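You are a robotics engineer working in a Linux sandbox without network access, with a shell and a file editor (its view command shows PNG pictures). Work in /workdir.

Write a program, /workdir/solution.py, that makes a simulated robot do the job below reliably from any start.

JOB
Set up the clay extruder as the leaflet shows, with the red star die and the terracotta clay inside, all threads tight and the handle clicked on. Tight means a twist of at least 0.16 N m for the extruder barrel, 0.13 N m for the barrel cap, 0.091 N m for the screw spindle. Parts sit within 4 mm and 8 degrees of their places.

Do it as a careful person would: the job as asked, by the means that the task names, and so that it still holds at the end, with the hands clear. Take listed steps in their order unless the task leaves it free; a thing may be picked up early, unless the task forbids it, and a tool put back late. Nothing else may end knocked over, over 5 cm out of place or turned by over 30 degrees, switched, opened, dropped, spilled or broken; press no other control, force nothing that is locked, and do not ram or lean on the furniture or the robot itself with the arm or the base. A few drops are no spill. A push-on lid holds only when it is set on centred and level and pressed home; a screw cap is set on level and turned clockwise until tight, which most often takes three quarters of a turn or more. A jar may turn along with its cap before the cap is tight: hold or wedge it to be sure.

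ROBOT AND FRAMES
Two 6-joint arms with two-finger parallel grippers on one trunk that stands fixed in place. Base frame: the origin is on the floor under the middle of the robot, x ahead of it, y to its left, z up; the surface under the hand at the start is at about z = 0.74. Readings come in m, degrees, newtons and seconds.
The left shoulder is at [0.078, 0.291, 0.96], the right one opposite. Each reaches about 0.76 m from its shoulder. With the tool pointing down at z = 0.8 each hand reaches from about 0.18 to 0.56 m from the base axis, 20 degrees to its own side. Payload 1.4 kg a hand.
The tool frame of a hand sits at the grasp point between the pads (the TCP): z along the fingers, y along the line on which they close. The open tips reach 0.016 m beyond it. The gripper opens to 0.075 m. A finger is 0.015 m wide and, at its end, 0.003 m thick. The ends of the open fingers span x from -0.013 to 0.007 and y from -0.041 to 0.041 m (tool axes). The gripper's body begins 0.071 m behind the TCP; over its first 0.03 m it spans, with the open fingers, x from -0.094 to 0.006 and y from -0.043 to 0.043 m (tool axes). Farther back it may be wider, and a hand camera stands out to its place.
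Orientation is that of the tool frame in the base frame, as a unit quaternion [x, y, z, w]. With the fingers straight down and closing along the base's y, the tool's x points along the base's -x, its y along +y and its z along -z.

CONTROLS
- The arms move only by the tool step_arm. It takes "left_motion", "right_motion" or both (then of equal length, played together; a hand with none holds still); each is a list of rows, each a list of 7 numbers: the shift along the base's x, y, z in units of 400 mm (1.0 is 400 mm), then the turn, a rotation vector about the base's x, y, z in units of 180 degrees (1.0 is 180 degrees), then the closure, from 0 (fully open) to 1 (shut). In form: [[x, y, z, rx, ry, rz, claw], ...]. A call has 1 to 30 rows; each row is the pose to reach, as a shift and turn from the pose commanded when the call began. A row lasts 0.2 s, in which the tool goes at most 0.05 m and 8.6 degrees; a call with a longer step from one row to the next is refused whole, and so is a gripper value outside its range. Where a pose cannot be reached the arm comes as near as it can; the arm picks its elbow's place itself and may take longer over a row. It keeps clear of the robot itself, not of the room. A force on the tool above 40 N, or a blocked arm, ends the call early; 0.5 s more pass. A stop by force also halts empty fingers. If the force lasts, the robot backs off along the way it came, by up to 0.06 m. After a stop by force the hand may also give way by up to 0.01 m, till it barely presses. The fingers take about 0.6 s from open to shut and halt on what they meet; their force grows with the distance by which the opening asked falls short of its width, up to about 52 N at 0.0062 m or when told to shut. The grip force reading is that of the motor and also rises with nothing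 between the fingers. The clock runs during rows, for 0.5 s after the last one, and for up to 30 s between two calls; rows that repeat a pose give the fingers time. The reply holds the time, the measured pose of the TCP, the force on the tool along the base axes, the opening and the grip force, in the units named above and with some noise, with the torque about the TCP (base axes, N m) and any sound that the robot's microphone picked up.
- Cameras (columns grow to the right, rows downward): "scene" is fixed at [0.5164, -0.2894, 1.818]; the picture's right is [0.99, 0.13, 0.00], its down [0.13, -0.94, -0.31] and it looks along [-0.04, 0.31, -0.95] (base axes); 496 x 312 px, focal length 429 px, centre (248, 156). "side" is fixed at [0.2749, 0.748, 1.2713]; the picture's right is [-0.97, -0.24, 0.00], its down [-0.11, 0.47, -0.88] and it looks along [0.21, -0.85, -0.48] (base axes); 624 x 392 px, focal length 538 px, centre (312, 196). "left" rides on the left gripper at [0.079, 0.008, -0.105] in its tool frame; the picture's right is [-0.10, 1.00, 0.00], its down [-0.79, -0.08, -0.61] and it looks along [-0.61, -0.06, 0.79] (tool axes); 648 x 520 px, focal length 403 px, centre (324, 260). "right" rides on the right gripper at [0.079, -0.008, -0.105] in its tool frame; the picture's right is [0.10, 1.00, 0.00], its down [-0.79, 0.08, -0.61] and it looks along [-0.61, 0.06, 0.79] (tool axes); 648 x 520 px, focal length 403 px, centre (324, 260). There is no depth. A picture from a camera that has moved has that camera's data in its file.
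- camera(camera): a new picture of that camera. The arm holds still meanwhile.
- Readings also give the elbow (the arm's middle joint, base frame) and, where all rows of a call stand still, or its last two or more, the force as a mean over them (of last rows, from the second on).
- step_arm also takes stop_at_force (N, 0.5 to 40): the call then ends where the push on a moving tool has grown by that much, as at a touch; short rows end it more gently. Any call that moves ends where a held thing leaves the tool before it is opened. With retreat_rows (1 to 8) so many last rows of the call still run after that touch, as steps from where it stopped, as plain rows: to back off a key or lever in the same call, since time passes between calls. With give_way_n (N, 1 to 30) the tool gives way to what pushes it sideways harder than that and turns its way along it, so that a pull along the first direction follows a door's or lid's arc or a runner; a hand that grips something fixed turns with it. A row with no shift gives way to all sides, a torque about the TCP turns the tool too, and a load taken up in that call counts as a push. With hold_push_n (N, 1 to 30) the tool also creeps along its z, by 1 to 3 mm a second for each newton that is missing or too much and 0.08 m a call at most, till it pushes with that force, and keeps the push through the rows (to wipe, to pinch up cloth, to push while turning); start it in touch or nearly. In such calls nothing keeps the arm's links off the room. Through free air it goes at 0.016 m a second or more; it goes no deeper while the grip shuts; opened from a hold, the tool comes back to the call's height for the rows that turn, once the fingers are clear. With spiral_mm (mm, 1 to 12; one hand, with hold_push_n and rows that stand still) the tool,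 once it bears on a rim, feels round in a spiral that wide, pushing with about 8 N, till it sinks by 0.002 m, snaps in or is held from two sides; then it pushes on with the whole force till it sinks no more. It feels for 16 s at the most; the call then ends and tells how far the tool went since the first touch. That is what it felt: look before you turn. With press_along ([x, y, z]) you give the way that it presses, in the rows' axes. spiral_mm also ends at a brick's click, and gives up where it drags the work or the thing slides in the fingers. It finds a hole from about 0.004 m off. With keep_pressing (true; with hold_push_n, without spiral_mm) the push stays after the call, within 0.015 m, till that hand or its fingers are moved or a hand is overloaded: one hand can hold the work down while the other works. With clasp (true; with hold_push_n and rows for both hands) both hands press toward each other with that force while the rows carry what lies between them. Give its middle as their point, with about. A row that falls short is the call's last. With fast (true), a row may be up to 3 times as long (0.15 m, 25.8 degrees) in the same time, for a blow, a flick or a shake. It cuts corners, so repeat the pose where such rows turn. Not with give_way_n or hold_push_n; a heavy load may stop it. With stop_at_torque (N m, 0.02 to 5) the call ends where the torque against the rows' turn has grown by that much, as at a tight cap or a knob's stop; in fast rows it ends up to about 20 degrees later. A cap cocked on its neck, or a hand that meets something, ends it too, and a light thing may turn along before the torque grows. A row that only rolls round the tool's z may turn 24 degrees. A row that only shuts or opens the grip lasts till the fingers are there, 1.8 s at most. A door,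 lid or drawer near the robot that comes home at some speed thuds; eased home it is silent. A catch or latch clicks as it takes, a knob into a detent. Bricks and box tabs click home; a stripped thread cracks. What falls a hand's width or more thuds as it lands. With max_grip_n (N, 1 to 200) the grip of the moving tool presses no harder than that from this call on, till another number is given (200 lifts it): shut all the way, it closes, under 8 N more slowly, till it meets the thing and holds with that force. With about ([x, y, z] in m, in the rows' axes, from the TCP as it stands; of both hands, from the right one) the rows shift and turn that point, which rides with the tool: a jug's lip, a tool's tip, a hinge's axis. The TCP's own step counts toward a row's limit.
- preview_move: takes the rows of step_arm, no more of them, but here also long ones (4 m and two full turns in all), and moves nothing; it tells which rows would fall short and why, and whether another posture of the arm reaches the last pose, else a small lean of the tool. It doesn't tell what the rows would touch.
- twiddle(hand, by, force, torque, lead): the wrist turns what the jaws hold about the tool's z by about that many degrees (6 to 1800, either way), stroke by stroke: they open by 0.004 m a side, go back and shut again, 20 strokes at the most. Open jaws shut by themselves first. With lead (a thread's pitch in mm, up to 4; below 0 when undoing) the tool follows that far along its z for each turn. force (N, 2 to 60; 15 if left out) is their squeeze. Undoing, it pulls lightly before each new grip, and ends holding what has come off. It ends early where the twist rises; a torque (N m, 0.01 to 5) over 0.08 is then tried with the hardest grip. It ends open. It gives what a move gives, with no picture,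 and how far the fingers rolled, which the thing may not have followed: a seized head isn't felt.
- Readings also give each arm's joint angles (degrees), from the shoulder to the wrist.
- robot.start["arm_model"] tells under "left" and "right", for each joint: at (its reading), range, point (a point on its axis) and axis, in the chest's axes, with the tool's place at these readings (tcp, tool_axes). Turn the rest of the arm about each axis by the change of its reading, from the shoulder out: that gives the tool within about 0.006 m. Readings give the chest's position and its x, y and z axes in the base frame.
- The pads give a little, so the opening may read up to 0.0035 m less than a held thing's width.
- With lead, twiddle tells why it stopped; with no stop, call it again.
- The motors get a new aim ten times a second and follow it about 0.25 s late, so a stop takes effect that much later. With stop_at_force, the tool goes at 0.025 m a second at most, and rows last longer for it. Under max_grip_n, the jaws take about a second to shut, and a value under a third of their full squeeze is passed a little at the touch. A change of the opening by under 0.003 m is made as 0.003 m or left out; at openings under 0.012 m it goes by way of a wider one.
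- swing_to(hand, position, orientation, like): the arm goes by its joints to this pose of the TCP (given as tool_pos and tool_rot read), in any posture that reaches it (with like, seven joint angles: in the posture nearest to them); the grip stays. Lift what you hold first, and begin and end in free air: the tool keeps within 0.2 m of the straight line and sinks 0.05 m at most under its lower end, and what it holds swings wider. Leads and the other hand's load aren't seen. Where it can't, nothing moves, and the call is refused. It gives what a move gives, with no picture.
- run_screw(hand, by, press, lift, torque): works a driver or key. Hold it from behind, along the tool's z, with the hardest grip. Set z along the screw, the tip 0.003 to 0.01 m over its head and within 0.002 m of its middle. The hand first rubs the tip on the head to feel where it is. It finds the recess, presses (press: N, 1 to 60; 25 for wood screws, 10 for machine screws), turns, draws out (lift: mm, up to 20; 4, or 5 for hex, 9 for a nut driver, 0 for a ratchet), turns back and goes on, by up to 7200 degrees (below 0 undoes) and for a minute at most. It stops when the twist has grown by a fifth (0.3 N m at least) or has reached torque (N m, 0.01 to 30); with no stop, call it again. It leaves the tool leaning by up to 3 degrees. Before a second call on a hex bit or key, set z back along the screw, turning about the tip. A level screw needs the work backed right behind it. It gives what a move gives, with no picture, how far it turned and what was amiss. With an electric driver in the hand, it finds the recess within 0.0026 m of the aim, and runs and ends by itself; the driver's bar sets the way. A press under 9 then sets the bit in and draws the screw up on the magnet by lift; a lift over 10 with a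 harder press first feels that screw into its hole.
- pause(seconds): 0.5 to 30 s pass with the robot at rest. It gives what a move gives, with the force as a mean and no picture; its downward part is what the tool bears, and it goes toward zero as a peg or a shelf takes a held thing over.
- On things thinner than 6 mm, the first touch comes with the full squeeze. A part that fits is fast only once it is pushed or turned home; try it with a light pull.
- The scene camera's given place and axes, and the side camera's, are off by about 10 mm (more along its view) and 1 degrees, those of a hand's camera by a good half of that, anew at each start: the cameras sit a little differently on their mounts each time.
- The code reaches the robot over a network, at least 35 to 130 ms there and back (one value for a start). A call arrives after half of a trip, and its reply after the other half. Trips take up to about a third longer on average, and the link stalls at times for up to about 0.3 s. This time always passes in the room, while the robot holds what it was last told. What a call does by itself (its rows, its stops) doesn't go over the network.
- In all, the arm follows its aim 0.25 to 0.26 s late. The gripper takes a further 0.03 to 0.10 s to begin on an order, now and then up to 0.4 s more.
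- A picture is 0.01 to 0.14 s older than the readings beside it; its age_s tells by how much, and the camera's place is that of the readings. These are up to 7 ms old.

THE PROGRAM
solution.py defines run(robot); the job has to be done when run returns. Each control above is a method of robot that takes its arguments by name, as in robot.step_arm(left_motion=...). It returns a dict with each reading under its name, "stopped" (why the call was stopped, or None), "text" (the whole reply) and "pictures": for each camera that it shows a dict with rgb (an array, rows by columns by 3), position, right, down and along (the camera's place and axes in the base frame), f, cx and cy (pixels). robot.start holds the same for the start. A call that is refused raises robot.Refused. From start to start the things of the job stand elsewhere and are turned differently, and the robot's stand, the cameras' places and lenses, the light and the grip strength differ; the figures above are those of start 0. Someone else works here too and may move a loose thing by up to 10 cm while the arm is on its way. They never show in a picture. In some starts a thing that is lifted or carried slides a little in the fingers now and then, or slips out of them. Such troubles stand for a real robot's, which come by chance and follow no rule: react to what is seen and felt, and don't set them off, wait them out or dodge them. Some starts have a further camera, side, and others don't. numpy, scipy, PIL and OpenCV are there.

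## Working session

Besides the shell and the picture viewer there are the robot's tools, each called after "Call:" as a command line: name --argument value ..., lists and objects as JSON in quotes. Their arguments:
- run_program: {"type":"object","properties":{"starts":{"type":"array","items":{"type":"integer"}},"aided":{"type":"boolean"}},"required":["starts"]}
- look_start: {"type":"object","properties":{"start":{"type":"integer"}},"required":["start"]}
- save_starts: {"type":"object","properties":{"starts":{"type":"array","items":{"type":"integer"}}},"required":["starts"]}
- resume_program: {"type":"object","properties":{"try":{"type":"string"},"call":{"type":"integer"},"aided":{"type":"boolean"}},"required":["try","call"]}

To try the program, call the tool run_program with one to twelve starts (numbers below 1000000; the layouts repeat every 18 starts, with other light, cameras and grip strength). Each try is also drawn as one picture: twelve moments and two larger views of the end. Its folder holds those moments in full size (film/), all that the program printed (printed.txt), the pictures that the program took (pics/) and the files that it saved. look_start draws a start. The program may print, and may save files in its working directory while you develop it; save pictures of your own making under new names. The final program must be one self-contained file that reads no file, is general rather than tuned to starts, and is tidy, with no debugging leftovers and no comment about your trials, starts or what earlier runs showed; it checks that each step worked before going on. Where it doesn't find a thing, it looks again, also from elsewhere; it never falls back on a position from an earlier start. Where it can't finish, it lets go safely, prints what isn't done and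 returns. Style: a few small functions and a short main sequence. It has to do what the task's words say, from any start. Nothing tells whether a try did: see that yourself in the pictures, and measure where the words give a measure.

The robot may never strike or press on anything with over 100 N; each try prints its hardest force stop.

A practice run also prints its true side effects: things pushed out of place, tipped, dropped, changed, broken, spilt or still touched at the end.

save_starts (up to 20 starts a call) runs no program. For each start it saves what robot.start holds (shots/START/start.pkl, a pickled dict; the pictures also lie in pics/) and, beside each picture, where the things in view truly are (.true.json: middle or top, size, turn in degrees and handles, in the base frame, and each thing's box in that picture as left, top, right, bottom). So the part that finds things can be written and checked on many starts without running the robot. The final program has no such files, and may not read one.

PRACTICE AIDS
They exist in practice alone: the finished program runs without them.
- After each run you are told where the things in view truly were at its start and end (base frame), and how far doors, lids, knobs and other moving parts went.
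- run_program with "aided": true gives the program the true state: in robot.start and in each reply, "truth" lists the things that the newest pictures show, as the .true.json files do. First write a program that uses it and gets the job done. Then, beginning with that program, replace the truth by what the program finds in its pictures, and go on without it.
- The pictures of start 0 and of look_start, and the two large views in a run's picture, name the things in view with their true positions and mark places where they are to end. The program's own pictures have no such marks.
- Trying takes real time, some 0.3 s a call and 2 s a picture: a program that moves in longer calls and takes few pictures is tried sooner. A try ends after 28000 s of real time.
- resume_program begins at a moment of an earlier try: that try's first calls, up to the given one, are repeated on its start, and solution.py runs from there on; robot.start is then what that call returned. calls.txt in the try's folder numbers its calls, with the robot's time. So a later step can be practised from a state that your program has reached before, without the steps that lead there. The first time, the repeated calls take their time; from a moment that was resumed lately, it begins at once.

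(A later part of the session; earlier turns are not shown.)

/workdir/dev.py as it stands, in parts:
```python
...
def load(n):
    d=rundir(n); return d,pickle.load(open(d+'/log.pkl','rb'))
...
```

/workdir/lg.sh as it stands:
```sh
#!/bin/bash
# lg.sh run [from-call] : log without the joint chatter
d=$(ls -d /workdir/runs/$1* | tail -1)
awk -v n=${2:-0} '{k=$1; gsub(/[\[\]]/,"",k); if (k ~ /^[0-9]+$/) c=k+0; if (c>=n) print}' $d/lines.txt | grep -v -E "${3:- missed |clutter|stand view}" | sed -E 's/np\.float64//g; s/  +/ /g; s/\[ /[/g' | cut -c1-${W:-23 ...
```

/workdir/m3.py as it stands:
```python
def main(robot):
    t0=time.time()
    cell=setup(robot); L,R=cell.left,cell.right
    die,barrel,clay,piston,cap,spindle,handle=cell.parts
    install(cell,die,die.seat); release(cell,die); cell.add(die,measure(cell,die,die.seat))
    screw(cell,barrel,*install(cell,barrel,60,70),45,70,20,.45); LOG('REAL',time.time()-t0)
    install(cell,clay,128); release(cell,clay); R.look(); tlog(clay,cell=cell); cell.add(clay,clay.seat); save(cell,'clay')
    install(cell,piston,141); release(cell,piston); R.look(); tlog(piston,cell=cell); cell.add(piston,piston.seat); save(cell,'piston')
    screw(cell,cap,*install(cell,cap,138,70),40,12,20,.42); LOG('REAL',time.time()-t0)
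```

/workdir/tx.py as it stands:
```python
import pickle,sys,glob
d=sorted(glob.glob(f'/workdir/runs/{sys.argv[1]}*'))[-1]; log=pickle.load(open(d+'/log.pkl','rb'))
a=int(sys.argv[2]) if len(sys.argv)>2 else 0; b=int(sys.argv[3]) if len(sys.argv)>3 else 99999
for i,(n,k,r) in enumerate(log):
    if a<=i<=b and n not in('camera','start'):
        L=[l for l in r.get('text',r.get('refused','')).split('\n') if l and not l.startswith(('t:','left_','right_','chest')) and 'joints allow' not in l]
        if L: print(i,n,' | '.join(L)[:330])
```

```bash
cd /workdir; ./lg.sh 019_start8 78 ' missed |settle|CHECK|^ |miss |held vs|choices|pregrasp' | cut -c1-170; python3 tx.py 019_start8 | cut -c1-200 | head -8; ./lg.sh 019_start26 0 ' missed |^ '; cat > tm.py <<'E'
import pickle,sys,glob,collections
for d in sorted(glob.glob(f'/workdir/runs/{sys.argv[1]}*')):
    log=pickle.load(open(d+'/log.pkl','rb')); L=[(n,r) for n,k,r in log if 'real' in r]
    T=collections.Counter(); N=collections.Counter()
    for n,r in L: T[n]+=r['real'][1]-r['real'][0]; N[n]+=1
    print(d[-14:],'from',round(L[0][1]['real'][0]%10000),'total',round(L[-1][1]['real'][1]-L[0][1]['real'][0]),{k:(N[k],round(v)) for k,v in T.items()},'sim',[r['t'] for n,r in L if 't' in r][-1])
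E
python3 tm.py 019
```

```text
[78] gauge [0.86 0.97 0.96 0.85] held change [-0.4 0.4 0.1 -0.1 0.1 0. ] tower [0.3 -0.6 -0.3 0.4] rel [0.7 0.1 74.4 -0.1 -0. 34.8]
[78] TRUTH barrel [0.5 1. 75.5] -147.0 0 stand [463. 300.] -90.0
[80] rel [1.6 -0.3 70.2 -0.1 0.4 35.3]
[81] lower [-1.4 -0.3 61.4 0.9 0.2 35.4] [-6.6, 0.2, 5.6]
[82] lower [-1.4 -0.3 61.4 0.9 0.2 35.4] [-6.8, 0.3, 4.0]
[84] gauge [0.88 0.83 0.94 0.85] held change [-0.5 -0.6 0.2 0.1 0.4 -0.2] tower [-0.3 -0.3 0.3 0. ] rel [-0.4 -0.1 61.5 1. 0.6 35.4]
[84] TRUTH barrel [-0.5 0. 63.5] -146.0 0 stand [463. 300.] -90.0
[85] first [1.4 -1.5 61. -0.7 0.4 -35.2]
[85] F [-8.0, -3.8, 4.1] M [0.23, 0.01, 0.09] gap 29.2 None {}
[88] measure [0.9 0.91 0.95 0.83] tower [0.4 -0.9 0.6 -0.1] part [-0.5 0.1 61.3 0.5 0.2 -0. ]
[88] TRUTH barrel [-0.5 0. 62.5] 143.0 0 stand [463. 300.] -90.0
[95] stroke 45.0 35.7 [0.1 -0.1 1.1] gap 28.9 28.7 F [-6.0, 1.9, 0.6] Mz -0.16 True z 62.5 136.0 0 stand [463. 300.] -90.0
[103] tighten 17.0 19.4 [3.4 2.3 2.1] F [1.7, -2.1, 2.0] M [-0.11, -0.07, 0.17] 129.0 stand [463. 300.] -90.0
[104] tighten 14.0 16.6 [3.2 1.8 0.9] F [-2.3, -2.1, 10.1] M [-0.29, 0.3, 0.15] 126.0 stand [463. 300.] -90.0
[105] tighten 11.0 13.5 [3.4 1.7 0.8] F [-3.5, -2.8, 9.7] M [-0.17, 0.09, 0.19] 123.0 stand [463. 300.] -90.0
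[106] tighten 8.0 10.1 [3.6 1.8 0.9] F [-4.2, -2.0, 10.9] M [-0.14, 0.1, 0.16] 119.0 stand [463. 300.] -90.0
[107] tighten 5.0 6.8 [3.5 1.7 0.9] F [-4.0, -2.6, 9.9] M [-0.03, 0.31, 0.15] 116.0 stand [463. 300.] -90.0
[108] tighten 2.0 3.8 [3.6 1.3 1. ] F [-3.2, -2.7, 9.9] M [-0.02, 0.1, 0.17] 113.0 stand [463. 300.] -90.0
[109] tighten -1.0 0.7 [3.6 1.1 0.9] F [-4.1, -2.1, 8.4] M [0.0, 0.17, 0.13] 108.0 stand [463. 300.] -90.0
[110] tighten -4.0 -2.2 [3.6 0.9 0.9] F [-2.6, -1.6, 8.0] M [-0.02, 0.4, 0.14] 106.0 stand [463. 300.] -90.0
[111] tighten -7.0 -4.9 [3.2 0.3 0.7] F [-2.1, -1.1, 6.5] M [-0.09, 0.29, 0.14] 103.0 stand [463. 300.] -90.0
[112] tighten -10.0 -8.2 [3.1 0. 0.8] F [-5.6, -2.2, 3.3] M [-0.04, 0.29, 0.11] 100.0 stand [463. 300.] -90.0
[113] tighten -13.0 -11.3 [3.4 -0.2 0.8] F [-6.2, -1.4, 3.2] M [-0.08, 0.11, 0.12] 97.0 stand [463. 300.] -90.0
[114] tighten -16.0 -14.0 [3.5 -0.2 1. ] F [-8.1, -2.3, 2.6] M [-0.01, 0.19, 0.16] 94.0 stand [463. 300.] -90.0
[115] tighten -19.0 -17.7 [3.5 -0.3 0.8] F [-8.6, -2.8, 3.8] M [-0.02, -0.12, 0.17] 90.0 stand [463. 300.] -90.0
[122] stroke 45.0 -42.8 [0.6 0.3 2.2] gap 28.9 28.6 F [-6.5, -4.0, 1.3] Mz 0.13 False z 61.5 1.0 0 stand [463. 300.] -90.0
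[129] stroke 45.0 -42.7 [0.4 0.5 2.4] gap 28.9 28.7 F [-4.9, -4.2, 0.0] Mz 0.16 False z 61.5 -88.0 0 stand [463. 300.] -90.0
[136] stroke 45.0 -43.0 [1.6 -0.8 4.5] gap 28.7 28.6 F [-6.4, -2.5, 2.9] Mz 0.13 False z 60.5 -178.0 0 stand [463. 300.] -90.0
[141] stroke 45.0 -42.6 [0.5 -0.7 1.4] gap 28.6 28.7 F [-4.6, -4.5, 1.7] Mz 0.13 False z 60.5 93.0 0 stand [463. 300.] -90.0
[144] measure [0.91 1. 0.99 0.82] tower [0.8 -0.4 -0.9 0. ] part [-0.1 -0.2 58.6 0.3 0.1 -0. ]
[144] TRUTH barrel [-0.5 0. 60.5] 93.0 0 stand [463. 300.] -90.0
[151] stroke 45.0 -42.9 [0.5 -1. 3.6] gap 28.7 28.7 F [-6.3, -3.2, 3.6] Mz 0.15 False z 59.5 4.0 0 stand [463. 300.] -90.0
[158] stroke 45.0 -42.5 [0.3 -0.6 1.2] gap 28.7 28.6 F [-5.3, -1.8, 2.6] Mz 0.12 False z 59.5 -84.0 0 stand [463. 300.] -90.0
[163] stroke 45.0 -42.4 [-0.8 -0.8 0.4] gap 28.7 28.7 F [-5.8, -2.2, 2.4] Mz 0.17 False z 58.5 -173.0 0 stand [463. 300.] -90.0
[168] stroke 45.0 -42.6 [-1.1 -0.5 0. ] gap 28.9 28.9 F [-7.1, -2.9, 4.0] Mz 0.13 False z 58.5 97.0 0 stand [463. 300.] -90.0
[175] stroke 45.0 -42.4 [-1.4 -0.2 -1.2] gap 28.9 28.9 F [-4.5, -2.1, 1.7] Mz 0.15 False z 57.5 7.0 0 stand [463. 300.] -90.0
[178] measure [0.92 0.95 0.95 0.85] tower [0.3 -0.6 -0.3 -0.1] part [-0.3 -0.1 56.1 0.5 0.2 0. ]
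[178] TRUTH barrel [-0.5 0. 57.5] 7.0 0 stand [463. 300.] -90.0
[184] stroke 45.0 -41.6 [-2.3 0.3 -2. ] gap 29.2 29.1 F [2.9, -0.1, 0.6] Mz -0.15 True z 57.5 -79.0 0 stand [463. 300.] -90.0
[192] tighten 17.0 16.8 [5.3 2.9 4. ] F [-7.1, 0.1, 7.4] M [0.12, 0.09, 0.17] -80.0 stand [463. 300.] -90.0
[193] tighten 14.0 12.0 [6.2 3.6 3.6] F [-6.8, -2.1, 11.5] M [-0.24, 0.06, 0.13] -88.0 stand [463. 300.] -90.0
[194] tighten 11.0 11.1 [7. 3.3 4.3] F [-9.9, -2.1, 8.8] M [0.19, 0.02, 0.21] -90.0 stand [463. 300.] -90.0
[195] tighten 8.0 5.8 [7.4 2.7 4.2] F [-6.4, -1.1, 11.4] M [-0.29, 0.14, 0.17] -96.0 stand [463. 300.] -90.0
[196] tighten 5.0 4.4 [7.5 2.5 4.4] F [-5.8, -2.5, 11.9] M [0.27, 0.27, 0.17] -97.0 stand [463. 300.] -90.0
[197] tighten 2.0 -0.7 [7.4 1.7 4.2] F [-8.3, -0.9, 11.1] M [-0.24, 0.03, 0.16] -102.0 stand [463. 300.] -90.0
[198] tighten -1.0 -2.0 [7.4 1.5 4.2] F [-7.5, -0.9, 9.7] M [0.32, 0.14, 0.18] -104.0 stand [463. 300.] -90.0
[199] tighten -4.0 -6.9 [7.2 0.6 4.4] F [-6.0, -0.5, 8.9] M [-0.3, 0.31, 0.14] -109.0 stand [463. 300.] -90.0
[200] tighten -7.0 -8.2 [7.3 0.7 4.4] F [-5.8, -1.6, 7.6] M [0.36, 0.15, 0.18] -110.0 stand [463. 300.] -90.0
[201] tighten -10.0 -12.6 [6.9 -1.2 4.1] F [-8.2, -0.6, 5.8] M [-0.37, 0.36, 0.11] -114.0 stand [463. 300.] -90.0
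[202] tighten -13.0 -15.9 [6.5 -1.3 3.8] F [-3.7, -0.4, 8.0] M [-0.39, 0.4, 0.12] -118.0 stand [463. 300.] -90.0
[203] tighten -16.0 -18.6 [6.1 -1.5 3.7] F [-4.1, 0.2, 7.2] M [-0.41, 0.39, 0.16] -120.0 stand [463. 300.] -90.0
[204] tighten -19.0 -21.5 [6. -1.9 3.5] F [-7.9, -1.8, 5.5] M [-0.3, 0.3, 0.2] -123.0 stand [463. 300.] -90.0
[212] stroke 45.0 15.0 [-0.6 0.9 0.9] gap 28.6 28.7 F [-3.1, 1.7, -0.1] Mz -0.41 True z 56.5 -147.0 0 stand [463. 301.] -91.0
[219] tighten 17.0 18.3 [0.2 2.7 -3. ] F [-4.9, -3.9, 6.5] M [-0.16, -0.1, 0.68] -147.0 stand [463. 301.] -91.0
[223] measure [0.84 0. 0.91 0.8 ] tower [0.5 2.2 -0.6 -0.8] part [-0.1 -0.3 55.2 0. -0.1 -0. ]
[223] TRUTH barrel [0.5 0. 56.5] -147.0 0 stand [463. 301.] -91.0
[223] REAL 630.0483758449554
[223] pick clay left 1.0 25 39 0
[233] gap 19.599999999999998 5.2 [0.26 0.99 0.36 0.25 1.45 -1.32]
[235] held fit [(0.9791666666666666)] [-0.01 -0.09 -1.45 0.16 -4.09 -0.1 ] gap 19.599999999999998
[235] TRUTH clay [344. 470. 805.] 75.0 1 model [339.87 474.9 805.33]
[236] watch [120. 74. 40. 350.]
[239] gauge [0.97 0.84 1. 0.85] held change [-0.6 -0. 0.7 -0.1 2.3 0. ] tower [1. -0.5 1.1 -0. ] rel [0.5 2.7 167. 1.7 -1.4 -1. ]
[239] TRUTH clay [2.5 2. 169.2] 0.0 3 stand [463. 301.] -91.0
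[240] rel [3.1 1.1 157.8 -0.4 -0.2 -0.1]
[242] gauge [0.92 0.82 1. 0.89] held change [0. -0.1 0.7 -0.1 0.8 0.1] tower [0.5 1.4 0.2 -0. ] rel [2.9 -0.4 157. 0.4 -0.3 -0.1]
[242] TRUTH clay [3.5 -1. 159.2] 1.0 1 stand [463. 301.] -91.0
[249] rel [3.9 0.1 158. -1.6 -0.6 0.2]
[250] lower [2. -0.3 147.9 -0.2 -0.4 0. ] [-0.7, -0.4, 3.0]
[251] lower [1.9 -0.2 147.8 -0.2 -0.6 0.2] [-2.8, -0.7, 0.6]
[253] gauge [0.95 0.79 1. 0.88] held change [0.1 -0. -0.3 0.1 -0.3 -0.1] tower [-0.9 -0.4 -0.7 -0. ] rel [2.6 0.1 148.7 -0.5 -0.4 0.2]
[253] TRUTH clay [2.5 0. 151.2] 1.0 0 stand [463. 301.] -91.0
[256] TRUTH clay [1.5 -1. 75.2] 0.0 0 stand [463. 301.] -91.0
[256] pick piston left 1.0 25 17.5 0
[269] gap 21.1 16.4 [2.13 0.81 -1.68 -0.63 -2.37 1.46]
[271] held fit [(1.0)] [2.07 -0.61 0.19 0.32 2.78 -0.19] gap 21.1
[271] TRUTH piston [478. 460. 798.] -166.0 1 model [479.26 462.17 796.98]
[272] watch [120. 73. 40. 350.]
[275] gauge [0.97 0.84 1. 0.94] held change [0.3 0.1 0.1 0.2 -0.3 -0.1] tower [-0.2 -1.3 0.4 0.1] rel [-3.9 5.5 164. 1.5 -1.9 0.1]
[275] TRUTH piston [-2.5 5. 166. ] -92.0 1 stand [463. 301.] -91.0
[276] rel [-2.1 1.7 155.4 0.8 -1.1 -0.1]
[278] gauge [0.97 0.85 1. 0.94] held change [-0.5 0.5 -0.5 0. -0.2 0. ] tower [0.1 -0.6 -0.2 -0.3] rel [-2. 2.7 156.4 0.6 -1.1 -0.1]
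[278] TRUTH piston [-1.5 2. 158. ] -92.0 0 stand [463. 301.] -91.0
[283] rel [1.6 0.2 158.5 -0.1 -0.1 1.7]
[284] lower [-1. 0.2 139.9 2.6 -0.3 1.6] [-6.8, 0.1, -2.0]
[286] gauge [1. 0.82 0.4 0.94] held change [-0. -0.2 1.3 0.1 -0.6 -0.1] tower [0.3 -0.2 -1.3 0.1] rel [-0.7 0.2 140. 2. -0.2 1.6]
[286] TRUTH piston [0.5 0. 142. ] -91.0 2 stand [463. 301.] -91.0
[289] TRUTH piston [0.5 -1. 125. ] -95.0 0 stand [463. 301.] -91.0
[289] pick cap left 1.0 25 12 0
[291] Traceback (most recent call last):
<run_path>.Setback: the left arm was stopped: out of reach

94 step_arm stopped in row 4 (left hand): the torque grew by the amount asked; the commanded pose is now the measured one
183 step_arm stopped in row 16 (left hand): the torque grew by the amount asked; the commanded pose is now the measured one
211 step_arm stopped in row 6 (left hand): the torque grew by the amount asked; the commanded pose is now the measured one
291 step_arm left hand out of reach, approached as far as the arm can: row 6 (row 6: the arm would meet the other arm; short by 0.03 m and 5.0 degrees)
[3] left stand view 0.9
[5] left stand view 0.9
[7] left stand view 0.7
[9] left stand view 0.87
[11] left stand view 0.84
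[13] left stand view 0.94
[15] left stand view 0.82
[17] left stand view 0.9
[19] left stand view 0.83
[19] left calibrated 8 0.17 [0.1 -0.07 0.47 2.01 0.77 -0. ] lash [-0.06 0.02 0.08 0.11 -0.01 -0.01] [459.5 300. 740. ]
[22] right stand view 0.91
[24] right stand view 0.91
[24] Traceback (most recent call last):
<run_path>.Setback: the right arm could not be calibrated

ns/019_start26 from 298 total 67 {'step_arm': (13, 38), 'camera': (11, 13)} sim 51.6
uns/019_start8 from 297 total 783 {'step_arm': (228, 615), 'camera': (63, 68)} sim 596.9
```

```bash
cd /workdir; ls; ls src runs; wc -l src/*.py e2.py m3.py; cat src/a_geom.py src/b_arm.py
```

```text
build.py
cal_fits.pkl
ck_hover.pkl
closeups.pkl
dev.py
e1.py
e2.py
e3.py
e4.py
kin0.py
kin1.py
lg.sh
lib0.py
m1.py
m2.py
m3.py
mont.py
pics
rp.py
runs
shots
show.py
solution.py
src
stand_fits.pkl
start0
t_c1.py
t_c2.py
t_c3.py
t_c4.py
t_c5.py
t_cal.py
t_cl.py
t_f3.py
t_fing.py
t_fing2.py
t_fr.py
t_geo.py
t_j.py
t_k2.py
t_kin.py
t_kp.py
t_lag.py
t_lay.py
t_m1.py
t_p1.py
t_pnp.py
t_prof.py
t_stand.py
tm.py
tx.py
v
vis0.py
zoom.py
runs:
002_start0
003_start0
004_start0
004_start2
004_start9
005_start9
006_start9
007_start4
007_start6
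008_start4
008_start6
009_start8
010_start1
010_start8
011_start8
012_start1
013_start8
014_start8
015_start8
016_start8
017_start8
018_start8
019_start26
019_start8

src:
a_geom.py
b_arm.py
c_view.py
d_cal.py
e_parts.py
f_room.py
g_plan.py
h_cell.py
x_dev.py
  141 src/a_geom.py
  205 src/b_arm.py
  129 src/c_view.py
   79 src/d_cal.py
   51 src/e_parts.py
   74 src/f_room.py
   46 src/g_plan.py
   26 src/h_cell.py
   60 src/x_dev.py
  185 e2.py
    9 m3.py
 1005 total
"""Sets up the clay extruder: die, barrel, clay, piston, cap, spindle and handle.

Lengths are in mm and angles in degrees; a pose is a 4 x 4 matrix in the base frame.
The left arm assembles. The right arm fetches far parts and watches from the side.
"""
import itertools
import math

import cv2
import numpy as np
from numpy.linalg import inv, norm
from scipy.spatial import ConvexHull, cKDTree
from scipy.spatial.transform import Rotation

TABLE = 740.0


class Setback(Exception):
    """A step did not work."""


# ---------------------------------------------------------------- poses and shapes

def frame(x=0.0, y=0.0, z=0.0, rx=0.0, ry=0.0, rz=0.0):
    """The pose with this shift and this rotation vector."""
    pose = np.eye(4)
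    pose[:3, :3] = cv2.Rodrigues(np.radians([rx, ry, rz]))[0]
    pose[:3, 3] = x, y, z
    return pose


def apply(pose, points):
    return np.asarray(points) @ pose[:3, :3].T + pose[:3, 3]


def change(start, end):
    """The shift and the rotation vector, in base axes, from one pose to another."""
    turn = Rotation.from_matrix(end[:3, :3] @ start[:3, :3].T).as_rotvec(degrees=True)
    return np.r_[end[:3, 3] - start[:3, 3], turn]


def changed(pose, step):
    moved = frame(0, 0, 0, *step[3:]) @ pose
    moved[:3, 3] = pose[:3, 3] + step[:3]
    return moved


def raised(pose, height):
    return frame(z=height) @ pose


def line(start, end, pace=30.0):
    """Poses along the straight way to end, at most pace mm or pace / 5 degrees apart."""
    step = change(start, end)
    count = math.ceil(max(norm(step[:3]), 5 * norm(step[3:]), 1e-6) / pace)
    return [changed(start, step * (i + 1) / count) for i in range(count)]


def pointing(yaw, pitch):
    """A tool that points down, pitched forward and then turned about the vertical."""
    return frame(rz=yaw) @ frame(ry=180 - pitch)


class Solid:
    """A convex body."""

    def __init__(self, points):
        hull = ConvexHull(np.array(points, float))
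        self.corners = hull.points[hull.vertices]
        self.planes = np.unique(hull.equations.round(4), axis=0)

    def hides(self, eye, points, grow):
        """Whether the solid, grown a little, stands between the eye and each point."""
        along = (points - eye) @ self.planes[:, :3].T
        reach = grow - self.planes[:, :3] @ eye - self.planes[:, 3]
        cuts = reach / np.where(abs(along) < 1e-9, 1e-9, along)
        enter = np.where(along < 0, cuts, 0).max(1)
        leave = np.where(along >= 0, cuts, 9).min(1)
        return (enter < leave) & (enter < 1 - 2 / norm(points - eye, axis=1))


def disc(radius, low, high, bevel=0.5, sides=48):
    rings = [(radius - bevel, low), (radius, low + bevel), (radius, high - bevel), (radius - bevel, high)]
    angles = np.arange(sides) * 2 * np.pi / sides
    return Solid([(r * math.cos(a), r * math.sin(a), z) for r, z in rings for a in angles])


def box(low, high, bevel=0.5):
    middle, half = np.add(high, low) / 2, np.subtract(high, low) / 2
    return Solid([middle + (half - bevel * (1 - axis)) * side
                  for side in itertools.product((-1, 1), repeat=3) for axis in np.eye(3)])


class Body:
    """Solids at a pose."""

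    def __init__(self, solids, pose=None):
        self.solids, self.pose = list(solids), pose

    def contour(self, view, spacing):
        """Points that the view sees on the solids' borders, each with the border's direction."""
        eye, found = apply(inv(self.pose), view.pose[:3, 3]), []
        for solid in self.solids:
            pixels = view.pixels(solid.corners, self.pose)
            ring = cv2.convexHull(pixels.astype(np.float32), returnPoints=False)[:, 0]
            marks = along_line(solid.corners[[*ring, ring[0]]], view, self.pose, spacing)
            for other in self.solids:
                if other is not solid:
                    marks = marks[~other.hides(eye, marks[:, :3], 0.4)]
            found.append(marks)
        return np.vstack(found)


class Fingers(Body):
    """The two fingers of a gripper, with the border that its own camera sees."""

    BORDER = [(-36.2, 1.25, -20), (-5.8, 0, 14.8), (6.8, 0, 14.8), (6.8, 2.8, 14.8), (6.8, 5.1, 2), (6.8, 6.1, -4),
              (6.8, 7.6, -12), (6.8, 13, -25)]

    def __init__(self, pose, gap):
        tip = [(x, y, z) for z, back, thick in ((15, -6, 3), (-4, -24, 7)) for x in (6, back) for y in (0, thick)]
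        shank = tip[4:] + [(x, y, z) for z in (-55, -75) for x in (6, -75) for y in (0, 32)]
        self.sides = [np.array([1, side, 1]) for side in (1, -1)]
        self.middle = np.array([0, gap / 2, 0])
        super().__init__([Solid((piece + self.middle) * side) for piece in (tip, shank) for side in self.sides], pose)

    def contour(self, view, spacing):
        return np.vstack([along_line(((self.BORDER + self.middle) * side)[::side[1]], view, self.pose, spacing)
                          for side in self.sides])


def along_line(corners, view, pose, spacing):
    """Rows of (point, normal in the picture), spacing pixels apart along a polyline."""
    sides = np.diff(view.pixels(corners, pose), axis=0)
    lengths = norm(sides, axis=1)
    marks = np.arange(spacing / 2, min(lengths.sum(), 4000), spacing)
    k = np.searchsorted(lengths.cumsum(), marks)
    left = ((lengths.cumsum()[k] - marks) / lengths[k])[:, None]
    return np.c_[corners[k] * left + corners[k + 1] * (1 - left), sides[k, ::-1] * [1, -1] / lengths[k, None]]


# ---------------------------------------------------------------- arms

JOINT_LOW = np.array([-148, -88, 28, -88, 2, -118.0])
JOINT_HIGH = np.array([173, 118, 175, 88, 178, 118.0])
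FRICTION = np.array([0.55, 1.3, 0.95, 0.9, 0.9, 0.9])      # by which a moving link trails its aim
SAG = np.array([0, -0.1, -0.25, 0, 0, 0])
BACKLASH = np.array([0.06, 0.05, 0.03, 0.05, 0.04, 0.06])  # by which a moving link trails its motor
UPPER_ARM, FOREARM, WRIST, HAND = 264.0, (245.0, 60.0), 74.0, (44.0, 0.0, 166.3)
OPEN = 75.0


def links(sign, q, errors=np.zeros((6, 3))):
    """The poses of an arm's six links and of its tool; sign is 1 for the left arm, -1 for the right."""
    places = errors + [(60, 300 * sign, 960), (20, 0, 0), (0, 0, UPPER_ARM), (FOREARM[0], 0, FOREARM[1]),
                       (WRIST, 0, 0), (0, 0, 0)]
    turns = [(0, 0, -sign * q[0]), (0, q[1], 0), (0, q[2] - 90, 0), (0, q[3], 0),
             (0, 0, sign * (q[4] - 90)), (-sign * q[5], 0, 0)]
    steps = [frame(*place, *turn) for place, turn in zip(places, turns)] + [frame(HAND[2], 0, -HAND[0], ry=90)]
    return list(itertools.accumulate(steps, np.matmul))


def angles(sign, pose):
    """The joint angles for a tool pose. Out of reach, the elbow comes out below its range."""
    x, y, z = apply(pose, np.negative(HAND)) - (60, 300 * sign, 960)
    azimuth = math.degrees(math.atan2(y, x))
    tool = frame(rz=-azimuth)[:3, :3] @ pose[:3, :3]
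    pitch = (math.degrees(math.atan2(-tool[2, 2], tool[0, 2])) + 90) % 360 - 90
    side = math.degrees(math.asin(max(-1, min(1, tool[1, 2]))))
    out = math.hypot(x, y) - 20 - WRIST * math.cos(math.radians(pitch))
    up = z + WRIST * math.sin(math.radians(pitch))
    lower = math.hypot(*FOREARM)
    span = min(max(math.hypot(out, up), 50), UPPER_ARM + lower - 0.01)
    lean = math.acos((UPPER_ARM**2 + span**2 - lower**2) / (2 * UPPER_ARM * span))
    bend = math.acos((UPPER_ARM**2 + lower**2 - span**2) / (2 * UPPER_ARM * lower))
    shoulder = math.degrees(math.atan2(out, up) - lean)
    elbow = 180 - math.degrees(bend - math.atan2(FOREARM[1], FOREARM[0]))
    rest = (frame(ry=pitch) @ frame(rz=side) @ frame(ry=90))[:3, :3].T @ tool
    roll = math.degrees(math.atan2(rest[1, 0], rest[0, 0]))
    return np.array([-sign * azimuth, shoulder, elbow, pitch + 90 - shoulder - elbow, 90 + sign * side, -sign * roll])


def camera_pose(picture):
    u, _, vt = np.linalg.svd(np.transpose([picture["right"], picture["down"], picture["along"]]))
    pose = frame(*np.multiply(picture["position"], 1000))
    pose[:3, :3] = u @ vt
    return pose


class Arm:
    """An arm that moves in true coordinates: its calibration and its friction are allowed for."""

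    def __init__(self, robot, side):
        self.robot, self.side, self.sign = robot, side, 1 if side == "left" else -1
        self.zero, self.errors = np.zeros(6), np.zeros((6, 3))
        self.backlash, self.trailing = BACKLASH, np.zeros(6)
        self.joints = np.delete(robot.start[side + "_joint angles"], 2)
        self.take(robot.start)
        self.aim, self.claw = self.joints.copy(), 0.0
        self.leads = np.array([SAG + FRICTION, SAG - FRICTION])
        self.drawn_mount = inv(links(self.sign, self.joints)[-1]) @ camera_pose(robot.start["pictures"][side])
        self.mount = self.drawn_mount

    def take(self, reply, passed=()):
        """Takes in the readings after the motors have passed through those joint angles."""
        read = frame(*np.multiply(reply[self.side + "_tool_pos"], 1000))
        read[:3, :3] = Rotation.from_quat(reply[self.side + "_tool_rot"]).as_matrix()
        for q in [*passed, angles(self.sign, read)]:
            self.trailing = np.clip(self.trailing + (self.joints - q) / np.maximum(self.backlash, 0.15), -1, 1)
            self.joints = q
        self.gap, self.reply = 1000 * reply[self.side + "_finger_gap"], reply

    def tool_at(self, joints):
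        return links(self.sign, joints + self.zero, self.errors)[-1]

    @property
    def stance(self):
        return self.joints + self.trailing * self.backlash

    @property
    def pose(self):
        return self.tool_at(self.stance)

    def joints_for(self, pose):
        wanted = pose
        for _ in range(3):
            q = angles(self.sign, wanted) - self.zero
            if q[2] < 20:
                break
            wanted = wanted @ inv(self.tool_at(q)) @ pose
        return q

    def slack(self, pose):
        """By about how many degrees a tool pose stays inside the joints' ranges and off the robot's own body."""
        q = angles(self.sign, pose) - self.zero
        x, y, _ = apply(pose, self.mount[:3, 3])
        return min((q - JOINT_LOW).min(), (JOINT_HIGH - q).min(), (math.hypot(x - 60, max(abs(y) - 300, 0)) - 100) / 3)

    def send(self, aims, **options):
        """Plays one row for each set of aimed joint angles."""
        start = links(self.sign, self.aim)[-1]
        rows = [[*(change(start, links(self.sign, q)[-1]) / [400, 400, 400, 180, 180, 180]).tolist(), self.claw]
                for q in aims]
        reply = self.robot.step_arm(**{self.side + "_motion": rows}, **options)
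        self.aim = np.array(aims[-1])
        return reply

    def spaced(self, aims):
        """The aims, with as many between them as the longest step of a row calls for."""
        rows = []
        for a, b in zip([self.aim, *aims], aims):
            count, excess = 1, 2
            while excess > 1:
                poses = [links(self.sign, q)[-1] for q in np.linspace(a, b, count + 1)]
                excess = max(max(norm(step[:3]) / 48, norm(step[3:]) / 8.4) for step in map(change, poses, poses[1:]))
                count = math.ceil(count * max(excess, 1))
            rows += list(np.linspace(a, b, count + 1)[1:])
        return rows

    def follow(self, way, rest=2, free=True, **options):
        """Takes the links through these joint angles, aiming ahead by friction; False if stopped.

        After a move in free air the aim is eased, and the friction is learned from what was missed.
        """
        aims, last, run = [], self.stance, np.zeros(6)
        lead = self.aim - last
        for q in way:
            step = q - last
            run = np.where((step * run >= 0) | (abs(step) < 0.1), run + step, step)
            wanted = np.select([run > 0.05, run < -0.05], self.leads, lead)
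            if abs(wanted - lead).max() > 0.5:
                aims.append(last + wanted)
            aims.append(q + wanted)
            last, lead = q, wanted
        aims = self.spaced(aims + aims[-1:] * rest + [last + self.leads.mean(0)] * free)
        for i in range(0, len(aims), 30):
            reply = self.send(aims[i:i + 30], **options)
            if reply["stopped"] or "out of reach" in reply["text"]:
                self.take(reply)
                self.aim = self.joints + (0 if reply["stopped"] else lead)
                return False
        self.take(reply, way[:-1])
        missed = last - self.stance
        LOG(self.side, 'missed', missed, 'run', np.clip(run, -9, 9).round(1))
        if free:
            self.leads += np.clip(0.5 * missed, -0.4, 0.4) * [run > 0.05, run < -0.05]
        return True

    def straight(self, *poses, pace=30.0):
        return [self.joints_for(pose) for a, b in zip((self.pose,) + poses, poses) for pose in line(a, b, pace)]

    def play(self, way, **options):
        if not self.follow(way, **options):
            raise Setback(f"the {self.side} arm was stopped: {self.reply['stopped'] or 'out of reach'}")

    def move(self, *poses, pace=30.0, **options):
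        self.play(self.straight(*poses, pace=pace), **options)

    def slopes(self, point):
        """How a degree at each joint shifts and turns the tool's point; one column for each joint."""
        here = self.pose @ frame(*point)
        return np.transpose([change(here, self.tool_at(self.stance + step) @ frame(*point)) for step in np.eye(6)])

    def settle(self, pose, point=(0, 0, 0), within=1.0, hover=0.0, tries=7):
        """Brings the tool's point to where the pose puts it, moving only joints that are worth their scatter.

        With hover it stays that much higher, where the shoulder alone can lower it to the place.
        """
        for _ in range(tries):
            slopes, weights = self.slopes(point), np.diag([1, 1, 0.3 if hover else 0.6, 0.5, 0.5, 0.3])
            sink = slopes[:, 1] / slopes[2, 1]
            weights[:2, 2] = -sink[:2] * bool(hover)
            miss = weights @ (change(self.pose @ frame(*point), pose @ frame(*point)) + hover * sink)
            LOG('settle', miss, round(norm(miss), 2))
            if norm(miss[:3]) < within and norm(miss[3:]) < 1:
                break
            options = []
            for used in list(itertools.product((0, 1), repeat=6))[1:]:
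                moving = weights @ slopes * used
                step = np.linalg.lstsq(moving, miss, rcond=1e-6)[0]
                options.append((norm(miss - moving @ step) ** 2 + norm(0.2 * moving) ** 2, step))
            self.play([self.stance + min(options, key=lambda option: option[0])[1]])

    def sink(self, depth, point=(0, 0, 0), **options):
        """Lowers the tool's point by the shoulder alone, which keeps it from swaying."""
        step = np.eye(6)[1] * -depth / self.slopes(point)[2, 1]
        return self.follow(list(np.linspace(self.stance, self.stance + step, 2 + int(abs(depth) / 3))[1:]), **options)

    def grip(self, gap, force=200):
        """Opens to gap; 0 shuts the fingers with that force."""
        self.claw = float(1 - gap / OPEN)
        self.take(self.send([self.aim] * 3, max_grip_n=force))

    def look(self):
        return View(self.robot.camera(camera=self.side)["pictures"][self.side], self)

    def eye_on(self, target, yaw, pitch, distance, aside=14.0):
        """The tool pose from which the camera sees target at that distance, clear of the fingertips."""
        pose = pointing(yaw, pitch)
        seen = apply(self.mount @ frame(rx=aside), (0, 0, distance))
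        return frame(*(np.array(target) - apply(pose, seen))) @ pose

    def bearing(self, point):
        return math.degrees(math.atan2(point[1] - 300 * self.sign, point[0] - 60))
```

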